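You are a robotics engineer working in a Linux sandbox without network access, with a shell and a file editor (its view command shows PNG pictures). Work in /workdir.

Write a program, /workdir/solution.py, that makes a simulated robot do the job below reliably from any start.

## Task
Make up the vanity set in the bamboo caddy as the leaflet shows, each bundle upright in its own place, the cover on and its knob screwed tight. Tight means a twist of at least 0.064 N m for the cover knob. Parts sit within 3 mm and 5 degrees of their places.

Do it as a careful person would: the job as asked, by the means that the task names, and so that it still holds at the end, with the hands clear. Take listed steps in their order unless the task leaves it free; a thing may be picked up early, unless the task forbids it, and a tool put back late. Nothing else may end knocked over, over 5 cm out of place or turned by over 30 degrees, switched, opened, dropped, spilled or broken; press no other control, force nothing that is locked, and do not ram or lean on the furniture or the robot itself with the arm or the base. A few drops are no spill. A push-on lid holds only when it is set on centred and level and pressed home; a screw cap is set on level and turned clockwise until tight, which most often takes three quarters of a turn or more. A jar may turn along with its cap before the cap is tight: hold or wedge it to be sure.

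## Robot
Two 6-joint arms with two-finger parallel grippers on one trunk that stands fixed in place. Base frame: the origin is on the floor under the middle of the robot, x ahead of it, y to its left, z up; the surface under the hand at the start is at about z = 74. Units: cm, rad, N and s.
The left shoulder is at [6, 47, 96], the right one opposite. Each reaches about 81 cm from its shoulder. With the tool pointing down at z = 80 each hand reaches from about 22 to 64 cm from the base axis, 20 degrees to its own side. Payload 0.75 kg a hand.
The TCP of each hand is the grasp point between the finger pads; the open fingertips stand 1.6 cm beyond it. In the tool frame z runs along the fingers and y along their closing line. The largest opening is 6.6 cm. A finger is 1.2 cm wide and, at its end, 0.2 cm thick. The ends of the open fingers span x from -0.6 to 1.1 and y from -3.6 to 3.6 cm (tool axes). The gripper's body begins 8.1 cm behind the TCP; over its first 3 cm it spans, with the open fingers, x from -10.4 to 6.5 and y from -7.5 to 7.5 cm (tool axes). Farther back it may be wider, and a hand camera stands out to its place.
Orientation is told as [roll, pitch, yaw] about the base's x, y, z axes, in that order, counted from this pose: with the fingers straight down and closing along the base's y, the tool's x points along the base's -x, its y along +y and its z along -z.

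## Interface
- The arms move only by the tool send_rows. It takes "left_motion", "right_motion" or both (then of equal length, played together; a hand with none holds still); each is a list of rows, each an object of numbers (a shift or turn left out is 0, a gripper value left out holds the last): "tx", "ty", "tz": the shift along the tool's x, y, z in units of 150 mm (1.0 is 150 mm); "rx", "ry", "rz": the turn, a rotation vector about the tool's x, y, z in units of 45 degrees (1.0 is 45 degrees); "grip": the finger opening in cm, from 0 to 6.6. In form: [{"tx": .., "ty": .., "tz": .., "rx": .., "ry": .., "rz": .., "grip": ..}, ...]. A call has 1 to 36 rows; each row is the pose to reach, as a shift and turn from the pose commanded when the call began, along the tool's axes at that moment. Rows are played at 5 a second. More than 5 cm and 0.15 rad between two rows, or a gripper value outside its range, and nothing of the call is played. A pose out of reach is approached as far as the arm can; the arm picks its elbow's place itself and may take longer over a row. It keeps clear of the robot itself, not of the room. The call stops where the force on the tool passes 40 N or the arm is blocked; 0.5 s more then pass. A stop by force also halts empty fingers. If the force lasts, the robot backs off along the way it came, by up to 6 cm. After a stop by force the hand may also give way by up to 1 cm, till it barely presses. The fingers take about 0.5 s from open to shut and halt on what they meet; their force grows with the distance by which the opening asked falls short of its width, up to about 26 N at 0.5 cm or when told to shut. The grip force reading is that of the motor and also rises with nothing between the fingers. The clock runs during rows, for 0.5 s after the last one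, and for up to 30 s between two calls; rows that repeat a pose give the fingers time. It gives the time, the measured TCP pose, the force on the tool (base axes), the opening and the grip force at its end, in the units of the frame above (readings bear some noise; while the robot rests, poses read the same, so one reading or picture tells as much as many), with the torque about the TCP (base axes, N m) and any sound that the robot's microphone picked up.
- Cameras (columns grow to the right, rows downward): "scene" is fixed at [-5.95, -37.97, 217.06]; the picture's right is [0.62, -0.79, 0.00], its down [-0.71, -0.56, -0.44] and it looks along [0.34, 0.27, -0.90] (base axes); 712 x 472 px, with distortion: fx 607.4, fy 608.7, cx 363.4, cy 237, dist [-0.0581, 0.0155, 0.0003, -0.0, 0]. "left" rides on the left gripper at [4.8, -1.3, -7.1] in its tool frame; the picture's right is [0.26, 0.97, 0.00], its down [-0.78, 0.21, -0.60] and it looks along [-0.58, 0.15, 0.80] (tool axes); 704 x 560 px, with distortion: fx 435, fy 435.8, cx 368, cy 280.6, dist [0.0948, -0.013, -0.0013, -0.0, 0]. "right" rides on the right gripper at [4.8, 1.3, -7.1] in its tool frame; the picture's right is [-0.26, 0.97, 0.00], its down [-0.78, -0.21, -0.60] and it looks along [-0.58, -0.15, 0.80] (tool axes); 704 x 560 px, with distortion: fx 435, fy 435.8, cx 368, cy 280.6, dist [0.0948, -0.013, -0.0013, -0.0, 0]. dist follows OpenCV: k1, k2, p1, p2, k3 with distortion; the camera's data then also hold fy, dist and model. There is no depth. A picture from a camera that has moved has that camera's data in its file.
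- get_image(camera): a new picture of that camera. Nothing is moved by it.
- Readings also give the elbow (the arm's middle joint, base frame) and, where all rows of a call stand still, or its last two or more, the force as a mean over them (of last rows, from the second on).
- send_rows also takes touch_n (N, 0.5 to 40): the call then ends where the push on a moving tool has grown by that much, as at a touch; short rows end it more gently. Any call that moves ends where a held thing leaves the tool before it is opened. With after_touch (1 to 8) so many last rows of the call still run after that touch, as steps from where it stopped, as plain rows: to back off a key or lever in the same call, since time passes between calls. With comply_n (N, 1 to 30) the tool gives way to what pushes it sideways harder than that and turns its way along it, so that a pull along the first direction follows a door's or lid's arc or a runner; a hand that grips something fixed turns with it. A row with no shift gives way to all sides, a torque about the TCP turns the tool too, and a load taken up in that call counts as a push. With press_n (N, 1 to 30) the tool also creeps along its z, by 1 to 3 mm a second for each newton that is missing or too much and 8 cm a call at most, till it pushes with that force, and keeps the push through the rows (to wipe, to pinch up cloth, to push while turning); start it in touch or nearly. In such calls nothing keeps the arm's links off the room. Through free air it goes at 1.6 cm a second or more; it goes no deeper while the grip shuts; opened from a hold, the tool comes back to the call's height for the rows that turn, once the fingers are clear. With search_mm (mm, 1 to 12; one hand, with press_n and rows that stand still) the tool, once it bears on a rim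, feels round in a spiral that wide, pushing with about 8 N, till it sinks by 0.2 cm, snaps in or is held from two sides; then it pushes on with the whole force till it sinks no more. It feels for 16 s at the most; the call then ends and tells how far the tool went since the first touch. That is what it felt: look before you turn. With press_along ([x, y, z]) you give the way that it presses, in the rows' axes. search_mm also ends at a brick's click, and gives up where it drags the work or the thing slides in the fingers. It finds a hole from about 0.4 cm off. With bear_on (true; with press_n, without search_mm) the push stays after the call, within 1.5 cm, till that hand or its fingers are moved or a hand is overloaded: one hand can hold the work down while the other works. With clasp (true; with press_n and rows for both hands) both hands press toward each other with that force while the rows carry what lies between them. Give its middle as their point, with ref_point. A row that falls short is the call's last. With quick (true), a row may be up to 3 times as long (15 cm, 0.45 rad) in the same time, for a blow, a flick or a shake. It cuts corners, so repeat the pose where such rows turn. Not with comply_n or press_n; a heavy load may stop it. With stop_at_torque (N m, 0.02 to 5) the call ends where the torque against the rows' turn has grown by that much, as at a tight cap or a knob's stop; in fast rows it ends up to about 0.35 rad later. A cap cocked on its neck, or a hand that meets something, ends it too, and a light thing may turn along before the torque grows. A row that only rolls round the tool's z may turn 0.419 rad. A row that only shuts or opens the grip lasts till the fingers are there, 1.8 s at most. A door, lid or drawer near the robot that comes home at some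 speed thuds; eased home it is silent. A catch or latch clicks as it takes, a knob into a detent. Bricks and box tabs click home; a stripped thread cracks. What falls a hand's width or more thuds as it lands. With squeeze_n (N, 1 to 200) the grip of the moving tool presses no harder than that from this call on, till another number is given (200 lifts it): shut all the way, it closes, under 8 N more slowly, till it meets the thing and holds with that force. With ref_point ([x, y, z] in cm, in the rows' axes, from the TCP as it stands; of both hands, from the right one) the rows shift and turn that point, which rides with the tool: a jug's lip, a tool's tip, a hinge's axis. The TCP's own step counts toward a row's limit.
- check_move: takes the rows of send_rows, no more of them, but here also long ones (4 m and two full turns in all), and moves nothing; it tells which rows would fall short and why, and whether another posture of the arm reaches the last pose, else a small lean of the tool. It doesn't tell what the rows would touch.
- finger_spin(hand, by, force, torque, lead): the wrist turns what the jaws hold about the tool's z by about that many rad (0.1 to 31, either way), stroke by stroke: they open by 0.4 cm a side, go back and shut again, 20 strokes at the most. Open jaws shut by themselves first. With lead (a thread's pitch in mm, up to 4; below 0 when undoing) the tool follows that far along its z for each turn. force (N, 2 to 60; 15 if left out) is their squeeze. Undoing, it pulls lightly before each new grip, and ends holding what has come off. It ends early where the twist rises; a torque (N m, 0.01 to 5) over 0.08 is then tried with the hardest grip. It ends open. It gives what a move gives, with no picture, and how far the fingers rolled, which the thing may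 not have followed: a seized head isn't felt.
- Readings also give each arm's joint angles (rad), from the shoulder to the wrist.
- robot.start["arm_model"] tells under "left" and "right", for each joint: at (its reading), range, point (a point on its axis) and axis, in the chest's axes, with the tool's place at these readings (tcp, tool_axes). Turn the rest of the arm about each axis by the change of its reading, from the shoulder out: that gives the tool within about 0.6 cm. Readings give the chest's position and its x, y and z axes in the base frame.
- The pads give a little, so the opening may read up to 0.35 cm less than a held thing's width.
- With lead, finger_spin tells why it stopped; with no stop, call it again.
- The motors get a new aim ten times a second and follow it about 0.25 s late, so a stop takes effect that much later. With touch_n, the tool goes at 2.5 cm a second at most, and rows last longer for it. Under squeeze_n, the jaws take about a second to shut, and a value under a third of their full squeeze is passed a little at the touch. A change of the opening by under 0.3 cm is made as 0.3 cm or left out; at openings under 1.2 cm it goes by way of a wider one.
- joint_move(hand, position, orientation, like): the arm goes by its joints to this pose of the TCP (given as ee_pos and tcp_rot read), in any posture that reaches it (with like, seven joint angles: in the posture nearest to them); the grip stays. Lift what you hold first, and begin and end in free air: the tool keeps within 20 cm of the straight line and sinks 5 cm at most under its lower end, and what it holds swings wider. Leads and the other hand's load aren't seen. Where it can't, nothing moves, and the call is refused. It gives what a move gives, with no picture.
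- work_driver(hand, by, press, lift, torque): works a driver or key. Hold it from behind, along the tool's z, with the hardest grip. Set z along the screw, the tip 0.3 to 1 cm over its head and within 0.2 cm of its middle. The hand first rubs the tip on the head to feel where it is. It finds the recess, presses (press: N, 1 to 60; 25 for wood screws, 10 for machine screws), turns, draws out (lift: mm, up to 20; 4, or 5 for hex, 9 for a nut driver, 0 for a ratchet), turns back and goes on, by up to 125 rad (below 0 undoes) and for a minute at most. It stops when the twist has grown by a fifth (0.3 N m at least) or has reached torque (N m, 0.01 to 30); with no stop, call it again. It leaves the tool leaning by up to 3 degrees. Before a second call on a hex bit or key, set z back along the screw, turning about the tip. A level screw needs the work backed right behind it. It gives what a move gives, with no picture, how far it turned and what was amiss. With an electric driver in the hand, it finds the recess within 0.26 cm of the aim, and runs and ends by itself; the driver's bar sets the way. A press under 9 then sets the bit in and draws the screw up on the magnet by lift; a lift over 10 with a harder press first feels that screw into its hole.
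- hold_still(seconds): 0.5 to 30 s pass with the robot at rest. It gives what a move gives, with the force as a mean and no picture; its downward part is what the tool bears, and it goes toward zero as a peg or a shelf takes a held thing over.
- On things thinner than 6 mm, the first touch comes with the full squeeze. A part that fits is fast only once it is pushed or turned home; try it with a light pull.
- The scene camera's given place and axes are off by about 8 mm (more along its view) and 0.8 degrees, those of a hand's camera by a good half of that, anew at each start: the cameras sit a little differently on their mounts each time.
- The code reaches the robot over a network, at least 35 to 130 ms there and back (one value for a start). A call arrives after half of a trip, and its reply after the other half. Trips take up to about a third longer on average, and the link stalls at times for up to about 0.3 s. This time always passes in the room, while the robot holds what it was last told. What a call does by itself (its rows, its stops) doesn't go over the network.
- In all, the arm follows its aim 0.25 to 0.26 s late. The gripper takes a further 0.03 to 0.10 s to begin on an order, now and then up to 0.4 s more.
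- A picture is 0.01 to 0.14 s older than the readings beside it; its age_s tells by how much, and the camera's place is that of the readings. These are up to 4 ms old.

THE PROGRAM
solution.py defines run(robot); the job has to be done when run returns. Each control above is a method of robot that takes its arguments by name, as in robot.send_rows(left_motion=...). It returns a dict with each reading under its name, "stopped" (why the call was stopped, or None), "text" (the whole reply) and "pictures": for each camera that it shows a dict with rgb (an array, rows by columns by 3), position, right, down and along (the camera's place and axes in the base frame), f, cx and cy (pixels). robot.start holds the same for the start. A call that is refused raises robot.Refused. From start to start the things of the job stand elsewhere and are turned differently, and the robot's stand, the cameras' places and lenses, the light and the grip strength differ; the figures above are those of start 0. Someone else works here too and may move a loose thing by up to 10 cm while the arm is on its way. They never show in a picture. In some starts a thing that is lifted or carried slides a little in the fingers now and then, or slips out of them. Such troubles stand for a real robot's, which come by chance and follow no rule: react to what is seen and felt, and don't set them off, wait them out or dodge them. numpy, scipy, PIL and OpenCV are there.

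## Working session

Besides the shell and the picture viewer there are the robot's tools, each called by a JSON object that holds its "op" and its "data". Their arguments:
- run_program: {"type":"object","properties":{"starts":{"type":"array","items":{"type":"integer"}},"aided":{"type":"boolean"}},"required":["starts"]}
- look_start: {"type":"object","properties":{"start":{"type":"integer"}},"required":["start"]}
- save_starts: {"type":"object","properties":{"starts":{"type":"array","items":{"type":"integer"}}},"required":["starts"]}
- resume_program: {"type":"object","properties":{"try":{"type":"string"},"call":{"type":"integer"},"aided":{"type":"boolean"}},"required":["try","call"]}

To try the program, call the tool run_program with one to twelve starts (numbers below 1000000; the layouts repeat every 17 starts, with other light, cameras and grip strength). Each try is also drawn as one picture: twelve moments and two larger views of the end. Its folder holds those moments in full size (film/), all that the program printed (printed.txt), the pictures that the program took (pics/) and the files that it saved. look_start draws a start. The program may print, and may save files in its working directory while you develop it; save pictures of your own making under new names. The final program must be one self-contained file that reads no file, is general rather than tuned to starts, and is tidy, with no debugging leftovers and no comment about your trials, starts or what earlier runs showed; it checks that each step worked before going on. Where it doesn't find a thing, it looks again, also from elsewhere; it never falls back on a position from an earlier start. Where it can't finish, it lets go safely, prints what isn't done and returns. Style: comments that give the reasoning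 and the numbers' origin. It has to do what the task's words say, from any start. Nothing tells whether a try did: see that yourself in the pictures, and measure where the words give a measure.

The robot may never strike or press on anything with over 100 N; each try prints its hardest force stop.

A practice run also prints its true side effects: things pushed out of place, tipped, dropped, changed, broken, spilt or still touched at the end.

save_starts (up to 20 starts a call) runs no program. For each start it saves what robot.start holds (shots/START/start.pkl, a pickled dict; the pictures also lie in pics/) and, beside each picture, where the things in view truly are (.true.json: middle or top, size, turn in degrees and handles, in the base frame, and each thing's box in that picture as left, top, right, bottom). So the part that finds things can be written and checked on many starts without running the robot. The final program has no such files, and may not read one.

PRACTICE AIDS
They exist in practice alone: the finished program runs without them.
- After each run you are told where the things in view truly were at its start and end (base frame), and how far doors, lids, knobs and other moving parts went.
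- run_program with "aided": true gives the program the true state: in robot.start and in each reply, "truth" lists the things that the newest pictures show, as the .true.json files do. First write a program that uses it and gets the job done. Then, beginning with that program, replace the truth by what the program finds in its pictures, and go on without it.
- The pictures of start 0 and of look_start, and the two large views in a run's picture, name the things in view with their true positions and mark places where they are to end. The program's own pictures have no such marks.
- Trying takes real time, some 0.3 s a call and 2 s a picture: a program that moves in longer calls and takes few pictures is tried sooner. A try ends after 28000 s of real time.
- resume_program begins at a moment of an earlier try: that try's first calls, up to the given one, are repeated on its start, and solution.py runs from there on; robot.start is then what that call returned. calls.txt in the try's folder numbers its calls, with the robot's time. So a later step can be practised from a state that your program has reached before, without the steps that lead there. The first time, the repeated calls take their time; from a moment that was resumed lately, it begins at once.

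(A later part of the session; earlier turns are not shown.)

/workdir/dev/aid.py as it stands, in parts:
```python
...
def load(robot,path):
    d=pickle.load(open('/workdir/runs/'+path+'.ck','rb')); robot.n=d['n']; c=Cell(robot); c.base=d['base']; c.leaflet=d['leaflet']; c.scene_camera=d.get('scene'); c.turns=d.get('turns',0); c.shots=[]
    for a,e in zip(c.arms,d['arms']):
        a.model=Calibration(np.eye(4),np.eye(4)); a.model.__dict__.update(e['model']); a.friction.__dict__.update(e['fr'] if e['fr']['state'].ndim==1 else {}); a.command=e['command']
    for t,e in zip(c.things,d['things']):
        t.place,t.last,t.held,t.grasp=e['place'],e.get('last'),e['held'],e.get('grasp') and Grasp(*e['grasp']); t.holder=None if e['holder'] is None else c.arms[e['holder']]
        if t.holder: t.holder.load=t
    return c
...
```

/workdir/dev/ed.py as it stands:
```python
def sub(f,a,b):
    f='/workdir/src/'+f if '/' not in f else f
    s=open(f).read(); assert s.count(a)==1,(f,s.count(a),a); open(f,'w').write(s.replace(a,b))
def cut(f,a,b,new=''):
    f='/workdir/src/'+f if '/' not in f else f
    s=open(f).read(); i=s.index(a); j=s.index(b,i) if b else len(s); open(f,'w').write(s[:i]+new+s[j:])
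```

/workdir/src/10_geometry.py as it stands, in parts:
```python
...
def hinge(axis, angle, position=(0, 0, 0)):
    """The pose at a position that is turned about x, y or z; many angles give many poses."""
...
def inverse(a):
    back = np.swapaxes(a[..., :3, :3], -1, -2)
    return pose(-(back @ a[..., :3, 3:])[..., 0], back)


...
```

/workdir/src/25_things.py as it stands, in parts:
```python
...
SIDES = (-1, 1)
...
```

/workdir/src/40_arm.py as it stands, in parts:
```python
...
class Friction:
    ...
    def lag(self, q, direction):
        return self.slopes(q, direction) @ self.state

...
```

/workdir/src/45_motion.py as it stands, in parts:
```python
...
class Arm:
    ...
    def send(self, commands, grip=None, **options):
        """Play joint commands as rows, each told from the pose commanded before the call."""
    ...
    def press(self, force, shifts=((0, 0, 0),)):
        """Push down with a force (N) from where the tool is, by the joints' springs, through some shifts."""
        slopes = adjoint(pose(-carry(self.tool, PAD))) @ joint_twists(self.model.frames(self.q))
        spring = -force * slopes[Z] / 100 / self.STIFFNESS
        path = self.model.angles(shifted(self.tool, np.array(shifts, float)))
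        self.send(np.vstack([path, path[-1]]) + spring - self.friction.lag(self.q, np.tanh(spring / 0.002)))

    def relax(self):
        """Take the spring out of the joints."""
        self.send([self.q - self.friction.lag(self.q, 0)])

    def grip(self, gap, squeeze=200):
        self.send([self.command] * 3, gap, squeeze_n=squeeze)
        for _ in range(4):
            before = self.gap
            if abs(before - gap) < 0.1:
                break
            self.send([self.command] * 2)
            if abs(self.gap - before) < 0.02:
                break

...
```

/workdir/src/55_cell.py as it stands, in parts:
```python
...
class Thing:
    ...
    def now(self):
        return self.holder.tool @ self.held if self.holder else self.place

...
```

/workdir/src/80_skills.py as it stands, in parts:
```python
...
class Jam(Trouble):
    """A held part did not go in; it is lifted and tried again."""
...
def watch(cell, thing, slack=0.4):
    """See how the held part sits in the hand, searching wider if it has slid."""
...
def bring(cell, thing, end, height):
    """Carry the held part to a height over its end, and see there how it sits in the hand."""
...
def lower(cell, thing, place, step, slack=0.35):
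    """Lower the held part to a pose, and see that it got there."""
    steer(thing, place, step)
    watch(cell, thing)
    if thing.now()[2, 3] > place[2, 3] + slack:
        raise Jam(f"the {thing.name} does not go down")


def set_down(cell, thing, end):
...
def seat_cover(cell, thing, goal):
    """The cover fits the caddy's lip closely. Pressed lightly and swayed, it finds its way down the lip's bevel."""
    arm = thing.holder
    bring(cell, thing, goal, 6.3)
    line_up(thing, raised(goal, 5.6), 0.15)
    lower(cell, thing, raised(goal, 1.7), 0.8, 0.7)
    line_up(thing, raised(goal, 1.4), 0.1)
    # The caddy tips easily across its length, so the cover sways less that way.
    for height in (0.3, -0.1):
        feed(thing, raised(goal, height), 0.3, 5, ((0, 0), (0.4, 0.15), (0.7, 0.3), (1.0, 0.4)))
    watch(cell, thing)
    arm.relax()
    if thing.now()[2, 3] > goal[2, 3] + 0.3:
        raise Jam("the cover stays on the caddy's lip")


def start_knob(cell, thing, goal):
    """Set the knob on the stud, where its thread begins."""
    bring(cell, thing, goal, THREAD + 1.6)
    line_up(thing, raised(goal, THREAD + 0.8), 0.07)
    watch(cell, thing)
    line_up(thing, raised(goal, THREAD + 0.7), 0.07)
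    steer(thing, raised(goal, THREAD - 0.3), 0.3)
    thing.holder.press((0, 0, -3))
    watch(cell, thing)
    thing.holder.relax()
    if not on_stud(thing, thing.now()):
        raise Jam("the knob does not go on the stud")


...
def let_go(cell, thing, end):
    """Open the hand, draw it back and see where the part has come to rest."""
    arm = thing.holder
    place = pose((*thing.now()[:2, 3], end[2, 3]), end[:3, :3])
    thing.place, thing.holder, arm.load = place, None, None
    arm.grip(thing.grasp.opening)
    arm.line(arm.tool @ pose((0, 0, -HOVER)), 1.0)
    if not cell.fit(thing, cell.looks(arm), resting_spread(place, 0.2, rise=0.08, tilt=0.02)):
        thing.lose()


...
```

```bash
cd /workdir && cat dev/aid.py dev/trace.py dev/cmp.py dev/fake.py dev/plan_test.py dev/build.py dev/ed.py dev/e8.py dev/sh.py
```

```text
import pickle, time
np.set_printoptions(linewidth=200,suppress=True,precision=2)
NAMES={'pink swabs':'pink','pad stack':'blue','black swabs':'black','cover':'clear','knob':'knob'}
def overlay(view,fits,name,s=1):
    pic=view.picture; im=(255*(pic.rgb/255.)**.8).astype(np.uint8)
    for f in fits:
        if f is None or not f.count: continue
        for p,g in zip((f.found.pixels+.5)*pic.focal/f.picture.focal-.5,f.good):
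            x,y=np.round(p).astype(int); im[y:y+2,x:x+2]=(0,255,0) if g else (255,0,0)
    cv2.imwrite(name+'.jpg',im[...,::-1])
def keep(c,view,tag):
    c.shots.append(dict(tag=tag,side=view.arm and view.arm.side,rgb=view.picture.rgb.astype(np.uint8),lens=(view.picture.focal,view.picture.centre,view.picture.dist),camera=view.camera,spread=view.spread,
       tools=[h[1] for h in view.hands],gaps=[a.gap for a in c.arms],leaflet=c.leaflet,held={t.name:t.holder and t.held for t in c.things},qs=[a.q for a in c.arms],mount=view.arm and view.arm.model.mount,things={t.name:t.now() for t in c.things}))
class Spy:
    """Wraps the robot: counts calls, keeps the last truth."""
    def __init__(s,robot,n=0): s.r=robot; s.T={}; s.n=n; s.start=robot.start; s.Refused=robot.Refused; s.truth=robot.start.get('truth'); s.last=robot.start
    def __getattr__(s,k):
        f=getattr(s.r,k)
        def g(**kw):
            t0=time.time(); o=f(**kw); s.T[k]=s.T.get(k,0)+time.time()-t0; s.n+=1; s.last=o if 'time' in o else s.last
            if k=='get_image': s.truth=o.get('truth')
            else:
                for w in ('sound','heard','thud','click','crack'):
                    if w in o.get('text',''): log('   SOUND',[l for l in o['text'].splitlines() if w in l]); break
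            return o
        return g
def save(c,name):
    d=dict(n=c.robot.n,base=getattr(c,'base',None),leaflet=c.leaflet,scene=c.scene_camera,turns=c.turns,arms=[dict(model=dict(a.model.__dict__),fr=dict(a.friction.__dict__),command=a.command) for a in c.arms],
        things=[dict(place=t.place,last=t.last,grasp=t.grasp and tuple(t.grasp),held=t.held,holder=t.holder and c.arms.index(t.holder)) for t in c.things])
    pickle.dump(d,open(name+'.ck','wb'))
def load(robot,path):
    d=pickle.load(open('/workdir/runs/'+path+'.ck','rb')); robot.n=d['n']; c=Cell(robot); c.base=d['base']; c.leaflet=d['leaflet']; c.scene_camera=d.get('scene'); c.turns=d.get('turns',0); c.shots=[]
    for a,e in zip(c.arms,d['arms']):
        a.model=Calibration(np.eye(4),np.eye(4)); a.model.__dict__.update(e['model']); a.friction.__dict__.update(e['fr'] if e['fr']['state'].ndim==1 else {}); a.command=e['command']
    for t,e in zip(c.things,d['things']):
        t.place,t.last,t.held,t.grasp=e['place'],e.get('last'),e['held'],e.get('grasp') and Grasp(*e['grasp']); t.holder=None if e['holder'] is None else c.arms[e['holder']]
        if t.holder: t.holder.load=t
    return c
def show(P):
    return f"{P[:3,3]} tilt({np.degrees(P[0,2]*np.sign(P[2,2])):.1f},{np.degrees(P[1,2]*np.sign(P[2,2])):.1f}) yaw {(np.degrees(np.arctan2(P[1,1],P[0,1])))%180-90:.1f}"
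def true_of(c,t):
    T=[u for u in (c.robot.truth or []) if NAMES.get(t.name,'divider') in u['name']]
    if not T: return 'no truth'
    u=min(T,key=lambda u:length(carry(c.base,u['centre'])-t.now()[:3,3]))
    return f"true {carry(c.base,u['centre'])-(0,0,.5*(t is c.cover))} tilt {u['tilt']} yaw {u['yaw']+np.degrees(np.arctan2(c.base[1,0],c.base[0,0])):.0f}"
LOG=[None]
def log(*a):
    if LOG[0] is None: LOG[0]=open('log.txt','w')
    LOG[0].write(' '.join(map(str,a))+'\n'); LOG[0].flush()
RESUME=None; MAXREC=2; SCREW=False; R=[0]
def traced():
    G=globals(); k=[0]; fit0=Cell.fit; send0=Arm.send; print0=print
    def fit(c,t,vs,spread):
        P=t.now(); H=t.held; ok=fit0(c,t,vs,spread); f=c.last_fit; k[0]+=1; nm=f'v{k[0]:03d}'; c.shots=[]
        for i,v in enumerate(vs): overlay(v,[v.board,f.fits[i]],nm+'ab'[i]); keep(c,v,nm); c.shots[-1]['things'][t.name]=P; c.shots[-1].update(H=H,prior=spread,name=t.name)
        pickle.dump(c.shots,open(nm+'.pk','wb'))
        log(f'{nm} #{c.robot.n} {t.name[:5]} {"ok" if ok else "MISS"}{c.all_fits.index(f)}',*[f'B{v.board.support:.1f} T{g.count}/{g.support:.2f}' for v,g in zip(vs,f.fits)],*['S%.2f'%s for s in f.studs],f'd{length(f.twist[:3]):.2f}/{57*length(f.twist[3:]):.0f} {show(t.now())} |',true_of(c,t) if c.robot.truth else '')
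        return ok
    def send(a,commands,*b,**kw):
        try: send0(a,commands,*b,**kw)
        finally:
            r=a.reply; log(f"     #{a.robot.n} {a.side[0]} n{len(commands)} q2 {a.q[2]:.2f} lag{((a.q-a.command)*1000).round().astype(int)} F{np.array(r[a.side+'_force']).round()} M{r[a.side+'_wrist_torque'][2]} gap {a.gap:.2f}",'' if not a.model else show(a.load.now()) if a.load else carry(a.tool,PAD),r['stopped'] or '')
    Cell.fit=fit; Arm.send=send
    def wrap(name,after=None):
        f=G[name]
        def g(c,*a,**kw):
            t=a[0] if a and isinstance(a[0],Thing) else None
            if name=='recover':
                R[0]+=1
                if R[0]>MAXREC: raise KeyboardInterrupt
            if name=='advance': save(c,f'at{c.robot.n}')
            if name=='screw_knob' and not SCREW: raise KeyboardInterrupt
            log('==',name,t.name if t else '',f'#{c.robot.n} t{c.robot.last["time"]:.0f}'); r=f(c,*a,**kw)
            if after: log('  ->',after(c,t,r,*a))
            return r
        G[name]=g
    def desc(c,t,m,*a):
        if m is None: return 'NONE'
        return f'{m.arm.side} {m.cost:.1f} w{m.grasp.width} '+' '.join(f"{np.degrees(np.arccos(-P[2,2])):.0f}{'u' if P[2,0]>0 else 'd'}" for P in (m.start@m.grasp.tool,m.end@m.grasp.tool))+(' goal' if m.final else ' stop '+show(m.end))
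    def loc(c,t,r,_,views,*a):
        if not r or t.last is not None or t is c.cover:
            c.shots=[]; [keep(c,v,'seek') for v in views]; pickle.dump(c.shots,open(f'seek{c.robot.n}.pk','wb')); c.shots=[]
        return f'{t.merit:.2f} '+(show(t.place) if r else 'LOST')
    for n in ('advance','take','put','let_go','recover','seek','insert_divider','insert_bundle','seat_cover','start_knob','set_down'): wrap(n)
    wrap('plan',desc); wrap('locate',loc); wrap('screw_knob',lambda c,*a:f'turns {c.turns:.2f}')
    wrap('best_stroke',lambda c,t,r:f'{r[0].side} lean {np.degrees(np.arccos(-r[1].tool[2,2])):.0f} span {np.degrees(r[3]-r[2]):.0f}')
    def say(*a): log('!!',*a); print0(*a)
    G['print']=say
run0=run
def run(robot):
    global Cell,survey
    traced(); t0=time.time(); Cell0=Cell; spy=Spy(robot)
    c=load(spy,RESUME) if RESUME else Cell(spy); c.shots=[]; Cell=lambda r:c
    if RESUME: survey=lambda c:None
    else:
        s0=survey
        def survey(c):
            r=s0(c); T=robot.start.get('truth')
            if T: cad=[t for t in T if 'caddy' in t['name']][0]; c.base=inverse(hinge(Z,np.radians(cad['yaw']),[*cad['centre'][:2],74.9]))
    try: run0(spy)
    except KeyboardInterrupt: print("ABORT")
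    print(f'calls {spy.n} robot {spy.last["time"]:.0f}s real {time.time()-t0:.0f}s cpu {time.process_time():.0f}',{k:round(v) for k,v in spy.T.items()})
import sys,pickle,glob,json; import numpy as np
G={}; exec(compile(''.join(open(f).read() for f in sorted(glob.glob('/workdir/src/*.py')))+open('/workdir/dev/aid.py').read(),'src','exec'),G); globals().update(G)
def pic_of(s):
    f,c,d=s['lens']; return Picture(dict(rgb=s['rgb'],f=f[0],fy=f[1],cx=c[0],cy=c[1],dist=d,right=[1,0,0],down=[0,1,0],along=[0,0,1],position=[0,0,0]))
def shots(run): return pickle.load(open(glob.glob(f'/workdir/runs/{run}*/shots.pkl')[0],'rb'))
def render(pic,cam,things):
    u,v=np.meshgrid(np.arange(pic.size[0]),np.arange(pic.size[1])); r=pic.rays(np.stack([u,v],-1).reshape(-1,2))@cam[:3,:3].T
    d,m,n,l,o=trace(things,cam[:3,3],r); return shade(m,n,l).reshape(*u.shape,3).astype(np.uint8)
def wire(im,pic,cam,shape,place,col=(255,0,0),k=1,o=(0,0),solids=None):
    for s in (solids or shape.solids):
        for a,b,*_ in s.edges:
            P=carry(inverse(cam)@place,np.linspace(s.points[a],s.points[b],16)); P=P[P[:,2]>1]
            if len(P)>1: cv2.polylines(im,[np.round(((pic.project(P)-o+.5)*k-.5)*16).astype(np.int32)],False,col,1,cv2.LINE_AA,4)
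def sheet(ims,cols,out='/tmp/s.png',scale=1):
    ims=[cv2.resize(np.clip(i,0,255).astype(np.uint8),None,fx=scale,fy=scale,interpolation=cv2.INTER_AREA) for i in ims]
    h=max(i.shape[0] for i in ims); w=max(i.shape[1] for i in ims); W=np.zeros((h*((len(ims)+cols-1)//cols),w*cols,3),np.uint8)
    for k,i in enumerate(ims): W[k//cols*h:k//cols*h+i.shape[0],k%cols*w:k%cols*w+i.shape[1]]=i if i.ndim==3 else i[...,None]
    cv2.imwrite(out,W[...,::-1])
def stretch(im,lo=2,hi=98):
    im=cv2.GaussianBlur(im.astype(np.float32),(0,0),.8); a,b=np.percentile(im,[lo,hi]); return np.clip((im-a)/(b-a)*255,0,255).astype(np.uint8)
class NoRobot:
    start=pickle.load(open('/workdir/shots/3/start.pkl','rb'))
def cell_of(s):
    c=Cell(NoRobot)
    for t in c.things: t.place=s['things'][t.name]
    v=View(pic_of(s),s['camera'],s['spread'],[(hand_shape(g),t) for g,t in zip(s['gaps'],s['tools'])]); v.arm=None
    return c,v
def marks(v,fits):
    im=v.picture.rgb.copy()
    for f in fits:
        if f.count:
            for p,g in zip((f.found.pixels+.5)*v.picture.focal/f.picture.focal-.5,f.good): x,y=np.round(p).astype(int); im[y:y+2,x:x+2]=(0,255,0) if g else (255,0,0)
    return im
def surveyed(st):
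    d=sorted(glob.glob(f'/workdir/runs/01[678]_start{st}/shots.pkl'))[-1]; S=pickle.load(open(d,'rb'))
    class R: start=pickle.load(open(f'/workdir/shots/{st}/start.pkl','rb'))
    c=load(R,d.split('runs/')[1].replace('shots.pkl','surveyed')); V=[]
    for s in S:
        v=View(pic_of(s),s['camera'],s['spread'],[(hand_shape(g),t) for g,t in zip(s['gaps'],s['tools'])]); v.arm=s['side'] and c.arms[s['side']=='right']; v.gaps=s['gaps']; V.append(v)
    T=json.load(open(f'/workdir/shots/{st}/pics/000_scene.true.json'))['things']; cad=[t for t in T if 'caddy' in t['name']][0]
    B=inverse(hinge(Z,np.radians(cad['yaw']),[*cad['centre'][:2],74.9])); truth={}
    for t in c.things[2:]:
        u=[u for u in T if NAMES[t.name] in u['name']][0]
        truth[t.name]=B@hinge(Z,np.radians(u['yaw']),np.array(u['centre'])-(0,0,.5*(t is c.cover)))@(hinge(X,np.radians(u['tilt'])) if t is c.cover else hinge(Y,np.radians(u['tilt'])))
    return c,V,truth
def found(st):
    class R: start=pickle.load(open(f'/workdir/shots/{st}/start.pkl','rb'))
    d=sorted(glob.glob(f'/workdir/runs/01[678]_start{st}/shots.pkl'))[-1]
    c=load(R,d.split('runs/')[1].replace('shots.pkl','surveyed'))
    for t,p in zip(c.things,pickle.load(open(f'/workdir/shots/{st}/found.pkl','rb'))['places']): t.place=p
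    for a in c.arms: a.q=a.park
    return c
def replay(run,nm):
    import types
    S=pickle.load(open(glob.glob(f'/workdir/runs/{run}/{nm}.pk')[0],'rb')); c,_=cell_of(S[0]); c.leaflet=S[0]['leaflet']; V=[]
    for s in S:
        v=View(pic_of(s),s['camera'],s['spread'],[(hand_shape(g),t) for g,t in zip(s['gaps'],s['tools'])]); v.arm=c.arms[s['side']=='right']; V.append(v)
    t=[t for t in c.things if t.name==s['name']][0]
    if s['held'][t.name] is not None:
        tool=t.place@inverse(s['H']); t.held=s['H']; t.holder=v.arm; v.arm.model=types.SimpleNamespace(mount=s['mount'],tool=lambda q:tool)
    return c,t,V,s['prior']
def logged(run):
    import re
    for l in open(f'/workdir/runs/{run}/log.txt'):
        if re.match(r'v\d',l):
            m=re.search(r'true \[(.*)\] tilt (\d+)',l); yield l[:4],l.split()[2],m and np.array(m[1].split(),float),m and int(m[2])
"""Kinematic dry run with true vision: python3 dev/fake.py MODE seeds...   MODE: 0 plain, m moved, s slip"""
import sys,time,types,traceback; sys.path.insert(0,'/workdir/dev')
import cmp
from cmp import *
G=cmp.G
class Fake:
    class Refused(Exception): pass
    def __init__(s,c,mode,rng):
        s.c=c; s.rng=rng; s.start=c.robot.start; s.T={t:t.place for t in c.things}; s.held={}; s.gap={a:6.6 for a in c.arms}; s.q={a:a.q for a in c.arms}
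        s.n=0; s.time=0; s.turn=0; s.notes=[]; s.mode=mode; s.victim=c.things[rng.integers(2*(mode=='m'),7)]; s.count=rng.integers(3,45); s.hits={}
    def scatter(s,t,xy,r,rests):
        c=s.c; B=Blocks(FIXED_BLOCKS+[(s.T[u],u.half,u.is_round) for u in c.things if u is not t]+[(c.leaflet@pose((0,0,-3)),LEAFLET_HALF+(.5,1,3.3),False)])
        for i in range(2000):
            row=np.r_[xy+unit(s.rng.normal(size=2))*s.rng.uniform(r/2,r+i*.02),s.rng.uniform(0,6.3)]; P=level_poses(row,level_at(row))@rests[s.rng.integers(len(rests))]; K=carry(P,t.skin())
            if np.ptp(level_at(K))==0 and level_at(row)<=0 and B.distance(K+(0,0,.3)*(K[:,2:]<-.6)).min()>.15: s.T[t]=P; s.notes.append(f'{t.name[:5]}->{P[:3,3].round(1)} z{P[2,2]:.0f}'); return
    def send_rows(s,stop_at_torque=None,touch_n=None,squeeze_n=None,**kw):
        c=s.c; (k,rows),=kw.items(); a=c.arms[k[0]=='r']; P0=chain(a.command)[-1]; s.n+=1; s.time+=.6; stopped=None; prev=np.zeros(6)
        assert 1<=len(rows)<=36
        for r in rows:
            tw=np.array([r[k] for k in('tx','ty','tz','rx','ry','rz')])*np.repeat([15,np.pi/4],3); d=twist_between(nudge(P0,prev),nudge(P0,tw)); prev=tw
            assert length(d[:3])<5 and length(d[3:])<.15
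            old=a.model.tool(s.q[a]); q=angles_for(nudge(P0,tw)); assert np.abs(q-s.q[a]).max()<.6,(q,s.q[a]); s.q[a]=q; tool=a.model.tool(q); s.time+=.2
            if 'grip' in r:
                if r['grip']>0: s.gap[a]=r['grip']; s.held.pop(a,0)
                elif a not in s.held:
                    s.gap[a]=0.0
                    for t in c.things[::-1]:
                        p=carry(inverse(s.T[t])@tool,TIP)
                        if t is c.cover and length(p-STUD.middle)<.7: s.gap[a]=.5
                        elif (np.abs(p)<t.half+(.7,0,0)).all(): s.gap[a]=round(2*t.half[1]-.05,2)
                        else: continue
                        s.held[a]=t,inverse(tool)@s.T[t]; break
            t=None
            if a in s.held:
                t,H=s.held[a]
                if t is c.knob and not t.holder:
                    s.turn-=turn_of(tool[:3,:3]@old[:3,:3].T)[2]/2/np.pi; s.T[t]=raised(t.goal,max(0,.6-.1*s.turn))
                    if s.turn>6 and stop_at_torque: stopped='torque'; break
                else: s.T[t]=tool@H
                if s.mode=='s' and t is s.victim:
                    s.count-=1
                    if s.count==-6: s.held.pop(a); s.gap[a]=0.0; s.scatter(t,s.T[t][:2,3],3,rests_of(t))
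            if s.mode=='m' and length(tool[:3,3]-s.T[s.victim][:3,3])<16 and s.victim is [t for t in c.things if not in_place(c,t)][0]:
                s.mode=''; P=s.T[s.victim]; s.scatter(s.victim,P[:2,3],10,[min(rests_of(s.victim),key=lambda R:abs(R[2,2]-P[2,2]))])
            C,R=arm_balls(a,q,s.gap[a]); pts=[(C,R,.3),(carry(tool,finger_points(round(s.gap[a],1))),0,-.05)]+([(carry(s.T[t],t.skin()),0,-.45)] if t and not in_caddy(s.T[t]) and min(length(s.T[t][:2,3]-h) for h in np.array(HOLDERS))>.5 else [])
            B=Blocks(FIXED_BLOCKS+[MAT_BLOCK,(c.leaflet,LEAFLET_HALF,False)]+[(s.T[u],u.half-.1,u.is_round) for u in c.things if u is not t])
            for i,(p,rad,lim) in enumerate(pts):
                d=B.distance(p,rad).min()
                if d<lim: key=('bulk','finger','load')[i]+'@'+s.phase; s.hits[key]=round(min(float(d),s.hits.get(key,9)),1)
        q=s.q[a]*[a.sign,1,1,a.sign,1,a.sign]
        return {a.side+'_joint angles':np.insert(q,2,0),a.side+'_finger_gap':s.gap[a],'stopped':stopped,'text':''}
def nearest(c,t):
    F=c.robot; P=t.now() if t.now() is not None else t.last; T=F.T[t]
    if P is None: return T
    if t.is_round:
        if T[:3,2]@P[:3,2]<0 and t.kind!='knob': T=T@hinge(Y,np.pi)
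        return pose(T[:3,3],swing(P[:3,2],T[:3,2])@P[:3,:3]) if T[:3,2]@P[:3,2]>-.9 else T
    return min(T@relabels_of(t),key=lambda Q:length(twist_between(P,Q)[3:]))
def fit(c,t,views,spread):
    T=nearest(c,t); d=twist_between(t.now(),T)
    if length(d[:3])>1 or length(d[3:])>.3: return False
    if t.holder: t.held=inverse(t.holder.tool)@T
    else: t.place=T
    return True
def loc(c,t,*a): t.place=c.robot.T[t]; return True
Cell.look=lambda c,a:types.SimpleNamespace(arm=a,q=a.q); Cell.fit=fit; G['locate']=loc; G['survey']=lambda c:None
def over(c):
    for a in c.arms: c.park(a)
    return types.SimpleNamespace(arm=None)
G['overview']=over; Friction.lag=lambda s,q,d:0*q; Friction.learn=lambda *a:None
for n in ('take','put','let_go','recover','seek','screw_knob'):
    def wrap(f,n):
        def g(c,*a,**k): c.robot.phase=n+':'+(a[0].name[:5] if a else ''); return f(c,*a,**k)
        return g
    G[n]=wrap(G[n],n)
for seed in map(int,sys.argv[2:]):
    G['Cell']=Cell; c=found(seed%17); t0=time.time()
    for a in c.arms: a.command=a.q.copy()
    F=c.robot=Fake(c,sys.argv[1],np.random.default_rng(seed))
    for a in c.arms: a.robot=F
    G['Cell']=lambda r:c; said=[]; G['print']=lambda *a:said.append(str(a[0]))
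    try: run(F)
    except Exception: said.append(''.join(traceback.format_exc().splitlines(True)[-7:]))
    import itertools
    print(seed,*F.notes,'|','; '.join(k.replace('The vanity set is made up.','OK')+(f' x{n}' if (n:=len(list(g)))>1 else '') for k,g in itertools.groupby(said))[:900],F.hits or '',f'[{F.time:.0f}s {time.time()-t0:.0f}s]',flush=True)
import sys,time; sys.path.insert(0,'/workdir/dev')
from cmp import *
def desc(m):
    out=f'{m.arm.side[0]}{m.cost:.1f}'+('S' if m.grasp.width<1 else '')
    for P in (m.start@m.grasp.tool,m.end@m.grasp.tool):
        out+=f" {np.degrees(np.arccos(-P[2,2])):.0f}{'u' if P[2,0]>0 else 'd'}"
    return out+('' if m.final else ' @%.0f,%.0f%s>'%(*m.end[:2,3],'L' if abs(m.end[2,2])<.5 else ''))
for st in map(int,sys.argv[1:]):
    c=found(st); t0=time.time(); s=f'{st:2d}'
    for t in c.things:
        s+=' | '
        for k in range(4):
            u,m,_=next_move(c,t)
            s+=(u.name[:5]+":")*(u is not t)+desc(m); u.place=m.end
            if m.final: break
        t.place=t.goal
    print(s,'[%.0fs]'%(time.time()-t0),flush=True)
import sys,glob
s=''.join(open(f).read() for f in sorted(glob.glob('/workdir/src/*.py')))
for f in sys.argv[1:]: s+='\n\n'+open(f).read()
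compile(s,'solution.py','exec'); open('/workdir/solution.py','w').write(s); print(len(s.splitlines()),'lines')
def sub(f,a,b):
    f='/workdir/src/'+f if '/' not in f else f
    s=open(f).read(); assert s.count(a)==1,(f,s.count(a),a); open(f,'w').write(s.replace(a,b))
def cut(f,a,b,new=''):
    f='/workdir/src/'+f if '/' not in f else f
    s=open(f).read(); i=s.index(a); j=s.index(b,i) if b else len(s); open(f,'w').write(s[:i]+new+s[j:])
RESUME='024_start1/at35'
def run0(robot):
    c=Cell(robot); t=c.dividers[0]; take(c,t,plan(c,t)); m=plan(c,t)
    for i in range(6):
        try: insert_divider(c,t,m.end); log('@@ IN')
        except Jam as e: log('@@',e)
        t.holder.line(raised(t.holder.tool,m.end[2,3]+4.8-t.now()[2,3]),0.6)
import sys,cv2,numpy as np,glob
d=sys.argv[1]; names=sys.argv[2:]; ims=[]
for n in names:
    for f in sorted(glob.glob(f'/workdir/runs/{d}*/{n}*.jpg')): ims.append(cv2.imread(f))
cols=2 if len(ims)<=4 else 3 if len(ims)<=9 else 4
s=min(1,1500/cols/ims[0].shape[1]); ims=[cv2.resize(i,None,fx=s,fy=s,interpolation=cv2.INTER_AREA) for i in ims]
h=max(i.shape[0] for i in ims); w=max(i.shape[1] for i in ims); W=np.zeros((h*((len(ims)+cols-1)//cols),w*cols,3),np.uint8)
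for k,i in enumerate(ims): W[k//cols*h:k//cols*h+i.shape[0],k%cols*w:k%cols*w+i.shape[1]]=i
cv2.imwrite('/tmp/s.png',W)
```

```bash
cd /workdir && ls runs | tail -12 && grep -n -B9 -A2 'sticks in' runs/027_start1/log.txt | cut -c1-200 | head -60; grep -n '@@' runs/027*/log.txt
```

```text
022_start9
023_start1
023_start10
023_start16
023_start4
024_start1
024_start10
024_start16
024_start4
025_start4
026_start4
027_start1
76-     #111 r n3 q2 0.94 lag[-10   1 -17 -18  16   9] F[-2. -2.  2.] M0.06 gap 4.24 [-2.29 -0.64  6.91] tilt(-0.4,-11.4) yaw 0.1 
77-     #112 r n8 q2 0.85 lag[ -1  -1   5 -12   0  -1] F[-5. -6.  1.] M-0.03 gap 4.24 [-2.29 -0.43  7.  ] tilt(-0.0,-7.0) yaw -0.4 
78-     #113 r n8 q2 0.79 lag[  2   0  -2 -19   4   7] F[-4. -4.  0.] M0.02 gap 4.24 [-2.42 -0.34  6.71] tilt(-0.1,-4.9) yaw -0.3 
79-     #114 r n10 q2 0.67 lag[  3   8 -15 -15  15   5] F[-7. -7.  1.] M0.04 gap 4.24 [-2.48 -0.12  5.9 ] tilt(-0.2,-1.1) yaw -0.0 
80-v013 #116 left  ok0 B0.8 T70/0.73 B0.7 T104/0.48 d0.09/1 [-2.51 -0.14  5.96] tilt(1.2,-1.3) yaw -0.3 | true [-2.51 -0.06  6.  ] tilt 2 yaw -1
81-     #117 r n7 q2 0.57 lag[ 5  2 -5 -7  9 -1] F[-7. -7. -0.] M0.02 gap 4.24 [-2.57 -0.11  5.02] tilt(0.1,-0.0) yaw 0.1 
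82-     #118 r n8 q2 0.56 lag[  3  10 -38 -15  27  16] F[-6. -5.  4.] M-0.01 gap 4.24 [-2.48  0.    3.95] tilt(-0.2,0.2) yaw -0.0 
83-v014 #120 left  ok0 B0.8 T37/0.84 B0.7 T94/0.48 d0.06/1 [-2.48 -0.01  3.91] tilt(-0.7,0.4) yaw -0.1 | true [-2.52  0.04  3.9 ] tilt 1 yaw -1
84-     #121 r n1 q2 0.52 lag[ -2  28 -53 -17  36  14] F[-5. -5.  0.] M0.1 gap 4.24 [-2.62  0.11  4.6 ] tilt(-0.7,0.2) yaw 0.1 
85:@@ the left divider sticks in its slots
86-     #122 r n12 q2 0.41 lag[ -2  54 -49  -7  28   7] F[-2. -1. -2.] M0.05 gap 4.24 [-2.75  0.12  8.85] tilt(-0.5,0.4) yaw 0.2 
87-== insert_divider left divider #122 t202
--
99-     #136 r n3 q2 0.97 lag[ -4   0 -21  -4  -5   5] F[5. 5. 6.] M0.07 gap 4.24 [-2.29 -0.63  6.68] tilt(-0.5,-11.6) yaw -0.1 
100-     #137 r n9 q2 0.89 lag[ -2  -1   7 -14  -3   0] F[-4. -5.  0.] M0.02 gap 4.24 [-2.22 -0.37  6.82] tilt(-0.1,-7.0) yaw -0.5 
101-     #138 r n8 q2 0.81 lag[ -2   6 -11 -10  12   0] F[-5. -5.  2.] M0.04 gap 4.24 [-2.39 -0.28  6.53] tilt(-0.0,-4.4) yaw -0.2 
102-     #139 r n10 q2 0.72 lag[  1   3  -3 -14   4   3] F[-7. -6.  1.] M0.04 gap 4.24 [-2.4  -0.04  5.79] tilt(-0.1,-1.1) yaw -0.3 
103-v017 #141 left  ok0 B0.8 T77/0.69 B0.7 T106/0.46 d0.11/2 [-2.45 -0.05  5.86] tilt(1.8,-0.7) yaw 0.0 | true [-2.51 -0.06  5.9 ] tilt 2 yaw 0
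104-     #142 r n8 q2 0.63 lag[ -7   8 -14  -6  11   6] F[-8. -7.  1.] M-0.02 gap 4.24 [-2.59 -0.04  4.84] tilt(0.1,0.3) yaw -0.2 
105-     #143 r n7 q2 0.62 lag[ -6   9 -37 -13  18  11] F[2. 1. 3.] M0.07 gap 4.24 [-2.68  0.01  3.97] tilt(0.2,-0.1) yaw 0.1 
106-v018 #145 left  ok0 B0.8 T42/0.76 B0.7 T97/0.34 d0.04/1 [-2.64 -0.01  3.96] tilt(-0.7,0.1) yaw -0.4 | true [-2.62  0.03  3.9 ] tilt 1 yaw -1
107-     #146 r n1 q2 0.62 lag[ -2  17 -22 -11  14   6] F[3. 1. 5.] M0.16 gap 4.24 [-2.73  0.07  4.32] tilt(-0.5,-0.1) yaw -0.4 
108:@@ the left divider sticks in its slots
109-     #147 r n13 q2 0.55 lag[ -2  49 -29 -13  20   4] F[ 0. -0. -2.] M0.05 gap 4.24 [-2.7  0.1  8.4] tilt(-0.8,0.0) yaw -0.3 
110-== insert_divider left divider #147 t235
--
124-     #163 r n8 q2 0.91 lag[ -1   0   5 -10   0  -8] F[-6. -6.  1.] M0.02 gap 4.24 [-2.27 -0.43  6.83] tilt(-0.0,-7.0) yaw -0.2 
125-     #164 r n8 q2 0.85 lag[  2   2  -2 -17   6   1] F[-6. -7.  1.] M0.03 gap 4.24 [-2.34 -0.32  6.49] tilt(-0.2,-4.7) yaw -0.2 
126-     #165 r n10 q2 0.75 lag[  2   1  -2 -11   6   2] F[-7. -6.  1.] M0.02 gap 4.24 [-2.42 -0.07  5.92] tilt(0.0,-1.1) yaw -0.2 
127-v021 #167 left  ok2 B0.8 T106/0.46 B0.7 T77/0.77 d0.07/2 [-2.47 -0.06  5.95] tilt(1.9,-1.4) yaw -0.4 | true [-2.51 -0.06  5.9 ] tilt 2 yaw -1
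128-     #168 r n8 q2 0.65 lag[ 2 -2  5 -8 -4 -3] F[-7. -4.  0.] M0.0 gap 4.24 [-2.53  0.06  4.88] tilt(0.2,-0.3) yaw -0.2 
129-     #169 r n7 q2 0.64 lag[  2   7 -19 -13  12  13] F[-3. -3.  1.] M0.03 gap 4.24 [-2.68  0.12  4.04] tilt(0.3,-0.2) yaw -0.1 
130-     #170 r n3 q2 0.65 lag[ -1   5 -39   5   5  12] F[4. 6. 7.] M0.02 gap 4.24 [-2.48  0.14  3.89] tilt(-0.0,-0.4) yaw -0.3 
131-v022 #172 left  ok0 B0.8 T46/0.85 B0.6 T74/0.65 d0.07/1 [-2.52  0.12  3.94] tilt(0.9,-0.6) yaw 0.6 | true [-2.53  0.14  3.9 ] tilt 0 yaw 0
132-     #173 r n1 q2 0.64 lag[  1  19 -24 -11  18   7] F[1. 2. 1.] M0.04 gap 4.24 [-2.67  0.01  4.25] tilt(1.0,-0.6) yaw 0.8 
133:@@ the left divider sticks in its slots
134-     #174 r n13 q2 0.60 lag[  1  35  -6   0   3 -10] F[ 2.  3. -1.] M0.02 gap 4.24 [-2.78 -0.04  8.71] tilt(1.3,-0.6) yaw 1.1 
135-== insert_divider left divider #174 t268
39:@@ IN
62:@@ IN
85:@@ the left divider sticks in its slots
108:@@ the left divider sticks in its slots
133:@@ the left divider sticks in its slots
152:@@ IN
```

```bash
cd /workdir && export OMP_NUM_THREADS=1 OPENBLAS_NUM_THREADS=1 && PYTHONPATH=dev python3 - <<'E'
from ed import *
cut('45_motion.py','    def relax(self):','    def grip(','''    def relax(self):
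        """Take out of the joints what spring their friction would not hold."""
        self.send([np.clip(self.command, *(self.q - self.friction.lag(self.q, 0.7 * side) for side in SIDES))])

''')
sub('80_skills.py','''    watch(cell, thing)
    thing.holder.relax()
    if thing.now()[2, 3] > goal[2, 3] + 0.3:
        raise Jam(f"the {thing.name} sticks in its slots")
''','''    watch(cell, thing)
    if thing.now()[2, 3] > goal[2, 3] + 0.3:
        raise Jam(f"the {thing.name} sticks in its slots")
''')
sub('80_skills.py','''    watch(cell, thing)
    arm.relax()
    if thing.now()''','''    watch(cell, thing)
    if thing.now()''')
sub('80_skills.py','''    arm = thing.holder
    bring(cell, thing, goal, 6.3)''','''    bring(cell, thing, goal, 6.3)''')
sub('80_skills.py','''    thing.holder.press((0, 0, -3))
    watch(cell, thing)
    thing.holder.relax()
''','''    thing.holder.press(3)
    watch(cell, thing)
''')
sub('80_skills.py','''    thing.place, thing.holder, arm.load = place, None, None
    arm.grip(''','''    thing.place, thing.holder, arm.load = place, None, None
    arm.relax()
    arm.grip(''')
sub('dev/cmp.py','''    for a in c.arms: a.q=a.park
''','''    for a in c.arms: a.q=a.park
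    c.base=true_base(st)
''')
sub('dev/cmp.py','''def surveyed(st):''','''def true_base(st):
    T=json.load(open(f'/workdir/shots/{st}/pics/000_scene.true.json'))['things']; cad=[t for t in T if 'caddy' in t['name']][0]
    return inverse(hinge(Z,np.radians(cad['yaw']),[*cad['centre'][:2],74.9]))
def surveyed(st):''')
sub('dev/cmp.py',"truth={}\n","truth={}; c.base=B\n")
E
(python3 dev/plan_test.py 0 1 2 3 4 5 6 7 8 > /tmp/a.txt 2>&1 &  python3 dev/plan_test.py 9 10 11 12 13 14 15 16 > /tmp/b.txt 2>&1; wait); cat /tmp/a.txt /tmp/b.txt
```

```text
 0 | r0.6 10d 10d | r0.2 0d 0d | l0.6 20d 20d | r8.3 10u 0u @18,-3L>r4.2 45u 45d | r0.0 0d 0d | r0.9 30u 30u | l1.1 30d 30d [5s]
 1 | r2.7 45u 45u | r1.5 30u 30u | l0.5 20u 20u | l7.9 45d 45u @-18,11>l2.3 30d 30d | r1.0 30d 30d | r7.7S 50u 50u @-6,-10>l1.3 30u 30u | r1.5 30d 30d [2s]
 2 | r2.0 30u 30u | r1.2 20u 20u | l1.1 30d 30d | l4.3 38d 38d | r1.8 38u 38u | l8.7S 50u 50u @-18,-3>l2.5 45u 45u | r0.6 20d 20d [1s]
 3 | r1.3 30u 30u | r0.8 20u 20u | l0.1 10d 10d | l0.7 20d 20d | l1.6 30d 30d | l2.6 38u 38u | r0.5 20d 20d [1s]
 4 | r0.6 10d 10d | r0.2 0d 0d | l0.9 30d 30d | l3.2 30d 30d | r0.0 0d 0d | r4.9S 35d 35d @12,-10>r0.1 10d 10d | r0.1 10d 10d [1s]
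 5 | r2.4 38u 38u | r1.4 30u 30u | l0.1 10d 10d | l0.5 10d 10d | l0.9 20d 20d | l1.3 30u 30u | l0.3 10u 10u [0s]
 6 | r1.4 30u 30u | r0.8 20u 20u | l2.4 38d 52u | r7.5 52u 52u @6,-8>l0.7 20d 20d | l1.3 20d 20d | l4.3S 20d 20d @-12,11>l0.4 20u 20u | r0.6 20d 20d [1s]
 7 | r0.5 10u 10u | r0.2 0d 0d | r0.4 20d 20d | r0.6 20d 20d | r0.0 0d 0d | r2.5 38u 38u | r0.1 10u 10u [0s]
 8 | l2.6 38u 38u | r3.0 45u 45u | l2.5 38d 52u | l4.3 38d 52u @-24,11>l0.1 0d 0d | l0.2 10d 10d | r3.1 19d 20d @6,-10>l0.0 0d 0d | r2.4 45u 45u [3s]
 9 | r1.4 30u 30u | r0.8 20u 20u | l1.4 30u 30u | l4.6 30d 30d @-6,-8>r1.2 20d 20d | l2.8 10d 10d @-6,-10>r0.4 20d 20d | r5.5S 35d 35d @-6,-10>r0.9 20u 20u | r0.5 20d 20d [2s]
10 | r0.8 20u 20u | r0.5 10d 10d | l2.4 38d 52u | l3.6 30d 30d @-6,-8>r0.5 10d 10d | r1.5 38u 38u | r1.0 30u 30u | r0.2 10d 10d [1s]
11 | r1.7 30u 30u | r0.9 20u 20u | l0.0 0d 0d | r1.7 30d 30d | r0.4 20d 20d | l0.2 10d 10d | r0.9 20d 20d [0s]
12 | r2.0 30u 30u | r1.2 20u 20u | l3.4 30d 60u | l10.2 60u 60u @-12,-10>r2.0 30d 30d | r0.4 20u 20u | r7.7S 50u 50u @6,-10>r1.2 30u 30u | r1.4 30d 30d [3s]
13 | r1.9 38u 38u | r1.2 20u 20u | l0.0 0u 0d | l0.1 0u 0d | l0.2 10u 10u | r1.2 30u 30u | l0.1 10d 10d [1s]
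14 | l1.9 30u 30u | r1.3 30u 30u | l0.0 0u 0d | cover:l2.3 10u 10u @-18,11>l4.9 45d 45u @-6,-8>l0.1 0d 0d | l0.1 10d 10d | l0.0 0d 0d | r1.1 30d 30d [9s]
15 | r1.4 30u 30u | r0.8 20d 20d | l0.0 0d 0d | l0.3 10d 10d | r0.3 10d 10d | l1.1 20d 20d | r0.7 20d 20d [0s]
16 | r0.8 20u 20u | r0.5 10d 10d | l0.1 10u 10u | l0.7 20d 20d | r1.2 30d 30d | r5.0S 35d 35d @0,-10>r0.3 10d 10d | r9.6 45d 45u @18,-10L>r2.8 30d 60u [14s]
```

```bash
cd /workdir && export OMP_NUM_THREADS=1 OPENBLAS_NUM_THREADS=1 && cat > dev/f2.sh <<'E'
#!/bin/bash
# f2.sh MODE from to : two fake runs side by side
export OMP_NUM_THREADS=1 OPENBLAS_NUM_THREADS=1; cd /workdir
python3 dev/fake.py $1 $(seq $2 2 $3) > /tmp/a.txt 2>&1 & python3 dev/fake.py $1 $(seq $(($2+1)) 2 $3) > /tmp/b.txt 2>&1; wait; cat /tmp/a.txt /tmp/b.txt
E
chmod +x dev/f2.sh; time dev/f2.sh 0 0 16
```

```text
0 | the knob does not go on the stud x4; OK  [708s 16s]
2 | the knob does not go on the stud x4; OK  [771s 10s]
4 | OK  [652s 7s]
6 | the knob does not go on the stud x4; OK  [742s 9s]
8 | the knob does not go on the stud x4; OK  [794s 11s]
10 | the knob does not go on the stud x4; OK {'bulk@let_go:knob': -0.6} [700s 8s]
12 | the knob does not go on the stud x4; OK  [795s 12s]
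14 | the knob does not go on the stud x4; OK  [764s 19s]
16 | OK  [669s 21s]
1 | the knob does not go on the stud x4; OK  [783s 9s]
3 | the knob does not go on the stud x4; OK  [657s 8s]
5 | the knob does not go on the stud x4; OK  [653s 8s]
7 | OK  [619s 5s]
9 | the knob does not go on the stud x4; OK  [805s 11s]
11 | the knob does not go on the stud x4; OK  [656s 6s]
13 | OK  [611s 5s]
15 | the knob does not go on the stud x4; OK  [644s 6s]
real	1m53.433s
user	2m51.248s
sys	0m0.192s
```

```bash
cd /workdir && cat runs/02[2-4]_start*/log.txt | grep '^v' | awk '{n=$3; m=0; s=""; for(i=4;i<=NF;i++) if($i ~ /^B[01]/){v=substr($i,2); if(v>m)m=v}; print n, m}' | sort | uniq -c | awk '{printf "%s:%s x%s  ", $2,$3,$1} END{print ""}'; grep -v '^     #' runs/024_start1/log.txt | cut -c1-190 | sed -n 28,75p
```

```text
black:0.5 x1  black:0.6 x3  black:0.7 x9  black:0.8 x21  black:0.9 x7  black:1.0 x2  cover:0.0 x1  cover:0.7 x7  cover:0.8 x20  cover:0.9 x6  cover:1.0 x1  knob:0.5 x2  knob:0.7 x6  knob:0.8 x13  knob:0.9 x1  knob:1.0 x1  left:0.4 x4  left:0.5 x4  left:0.6 x1  left:0.7 x2  left:0.8 x40  left:0.9 x17  pad:0.5 x2  pad:0.8 x10  pad:0.9 x31  pad:1.0 x10  pink:0.7 x4  pink:0.8 x36  pink:0.9 x16  pink:1.0 x3  right:0.7 x2  right:0.8 x24  right:0.9 x15  right:1.0 x2  
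!! the left divider stays on the rim
== insert_divider left divider #64 t162
v006 #67 left  ok0 B0.4 T98/0.74 B0.3 T103/0.75 d0.19/7 [-2.47 -0.13  8.92] tilt(-6.6,-1.1) yaw -1.8 | true [-2.4  -0.15  9.  ] tilt 6 yaw -2
v007 #72 left  ok0 B0.4 T117/0.67 B0.3 T104/0.66 d0.01/0 [-2.42 -0.39  8.05] tilt(-0.1,-11.0) yaw -0.2 | true [-2.37 -0.45  8.1 ] tilt 11 yaw -1
v008 #76 left  ok0 B0.5 T101/0.73 B0.3 T104/0.65 d0.03/0 [-2.55 -0.33  7.34] tilt(0.4,-12.1) yaw -0.4 | true [-2.59 -0.27  7.4 ] tilt 12 yaw -1
!! the left divider does not go down
== insert_divider left divider #77 t176
v009 #80 left  ok0 B0.4 T136/0.76 B0.3 T102/0.56 d0.10/3 [-2.73 -0.11  8.98] tilt(0.1,-0.5) yaw 3.0 | true [-2.6  -0.17  9.  ] tilt 1 yaw 0
v010 #83 left  ok2 B0.4 T104/0.67 B0.3 T110/0.59 d0.10/3 [-2.46 -0.43  8.  ] tilt(0.0,-11.2) yaw -3.2 | true [-2.38 -0.35  8.1 ] tilt 11 yaw -3
v011 #90 left  ok2 B0.5 T100/0.76 B0.3 T108/0.74 d0.01/0 [-2.48 -0.27  7.29] tilt(0.8,-11.9) yaw -0.6 | true [-2.48 -0.36  7.3 ] tilt 12 yaw -1
!! the left divider stays on the rim
!! the left divider stays on the rim
== recover  #96 t206
== plan left divider #96 t206
  -> right 6.4 w4.3 45u 44u stop [15.   5.   3.6] tilt(0.0,0.0) yaw 0.0
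== put left divider #96 t206
== set_down left divider #96 t206
v012 #99 left  ok2 B0.8 T110/0.87 B0.8 T69/0.71 d0.23/6 [15.18  4.96  6.21] tilt(-6.3,0.5) yaw -1.2 | true [15.28  4.82  6.3 ] tilt 6 yaw -2
v013 #105 left  ok0 B0.8 T69/0.70 B0.9 T84/0.79 d0.02/1 [15.07  4.97  4.08] tilt(0.3,0.6) yaw -0.0 | true [15.08  4.8   4.1 ] tilt 0 yaw -1
v014 #108 left  ok0 B0.8 T66/0.79 B0.8 T80/0.76 d0.02/0 [14.96  5.02  3.54] tilt(-0.1,-0.4) yaw 0.0 | true [15.07  4.9   3.6 ] tilt 0 yaw -1
== let_go left divider #108 t218
v015 #112 left  ok0 B0.8 T78/0.74 B0.9 T97/0.99 d0.08/0 [14.96  5.07  3.54] tilt(0.3,0.0) yaw -0.1 | true [15.07  4.9   3.6 ] tilt 0 yaw 0
== advance left divider #114 t228
== plan left divider #114 t228
  -> right 2.8 w4.3 45u 45u goal
== take left divider #114 t228
v016 #117 left  ok0 B0.9 T92/0.99 d0.01/0 [14.96  5.08  3.54] tilt(0.2,0.0) yaw -0.0 | true [15.07  4.9   3.6 ] tilt 0 yaw 0
v017 #119 left  ok0 B0.8 T90/0.98 d0.01/0 [14.96  5.09  3.54] tilt(0.2,0.0) yaw -0.0 | true [15.07  4.9   3.6 ] tilt 0 yaw 0
== plan left divider #124 t246
  -> right 1.7 w4.3 45u 45u goal
== put left divider #124 t246
== insert_divider left divider #124 t246
v018 #128 left  ok0 B0.8 T89/0.80 B0.7 T108/0.76 d0.16/2 [-2.52  0.03  9.18] tilt(-0.6,0.7) yaw -1.3 | true [-2.52  0.04  9.2 ] tilt 1 yaw -2
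v019 #131 left  ok0 B0.8 T104/0.61 B0.7 T108/0.74 d0.00/0 [-2.43 -0.43  7.95] tilt(-0.3,-11.4) yaw 0.3 | true [-2.37 -0.45  8.  ] tilt 11 yaw 0
v020 #136 left  ok0 B0.8 T95/0.59 B0.7 T106/0.75 d0.01/0 [-2.51 -0.57  6.9 ] tilt(-0.0,-11.4) yaw -0.0 | true [-2.45 -0.56  7.  ] tilt 12 yaw 0
v021 #144 left  ok0 B0.5 T66/0.79 B0.3 T99/0.76 d0.13/4 [-2.69 -0.42  5.7 ] tilt(-2.5,-3.4) yaw -0.9 | true [-2.67 -0.38  5.8 ] tilt 4 yaw -1
v022 #148 left  ok0 B0.8 T33/0.85 B0.7 T54/0.72 d0.08/2 [-2.48  0.02  3.86] tilt(0.6,-0.4) yaw -0.1 | true [-2.51 -0.06  3.9 ] tilt 1 yaw 0
== let_go left divider #149 t285
v023 #153 left  ok2 B0.9 T68/0.82 B0.8 T53/0.92 d0.08/1 [-2.49  0.06  3.86] tilt(-0.4,-0.3) yaw 0.0 | true [-2.51 -0.06  3.9 ] tilt 0 yaw 0
== advance right divider #153 t290
== plan right divider #153 t290
  -> right 1.5 w4.3 30u 30u goal
== take right divider #153 t290
v024 #156 right ok0 B0.9 T66/0.91 d0.04/0 [21.    4.99  3.59] tilt(-0.3,0.1) yaw -0.2 | true [21.01  4.82  3.6 ] tilt 0 yaw 0
v025 #158 right ok0 B0.8 T97/0.62 d0.02/0 [20.99  4.99  3.57] tilt(-0.2,0.1) yaw 0.0 | true [21.01  4.82  3.6 ] tilt 0 yaw 0
== plan right divider #163 t310
  -> right 1.1 w4.3 30u 30u goal
== put right divider #163 t310
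```

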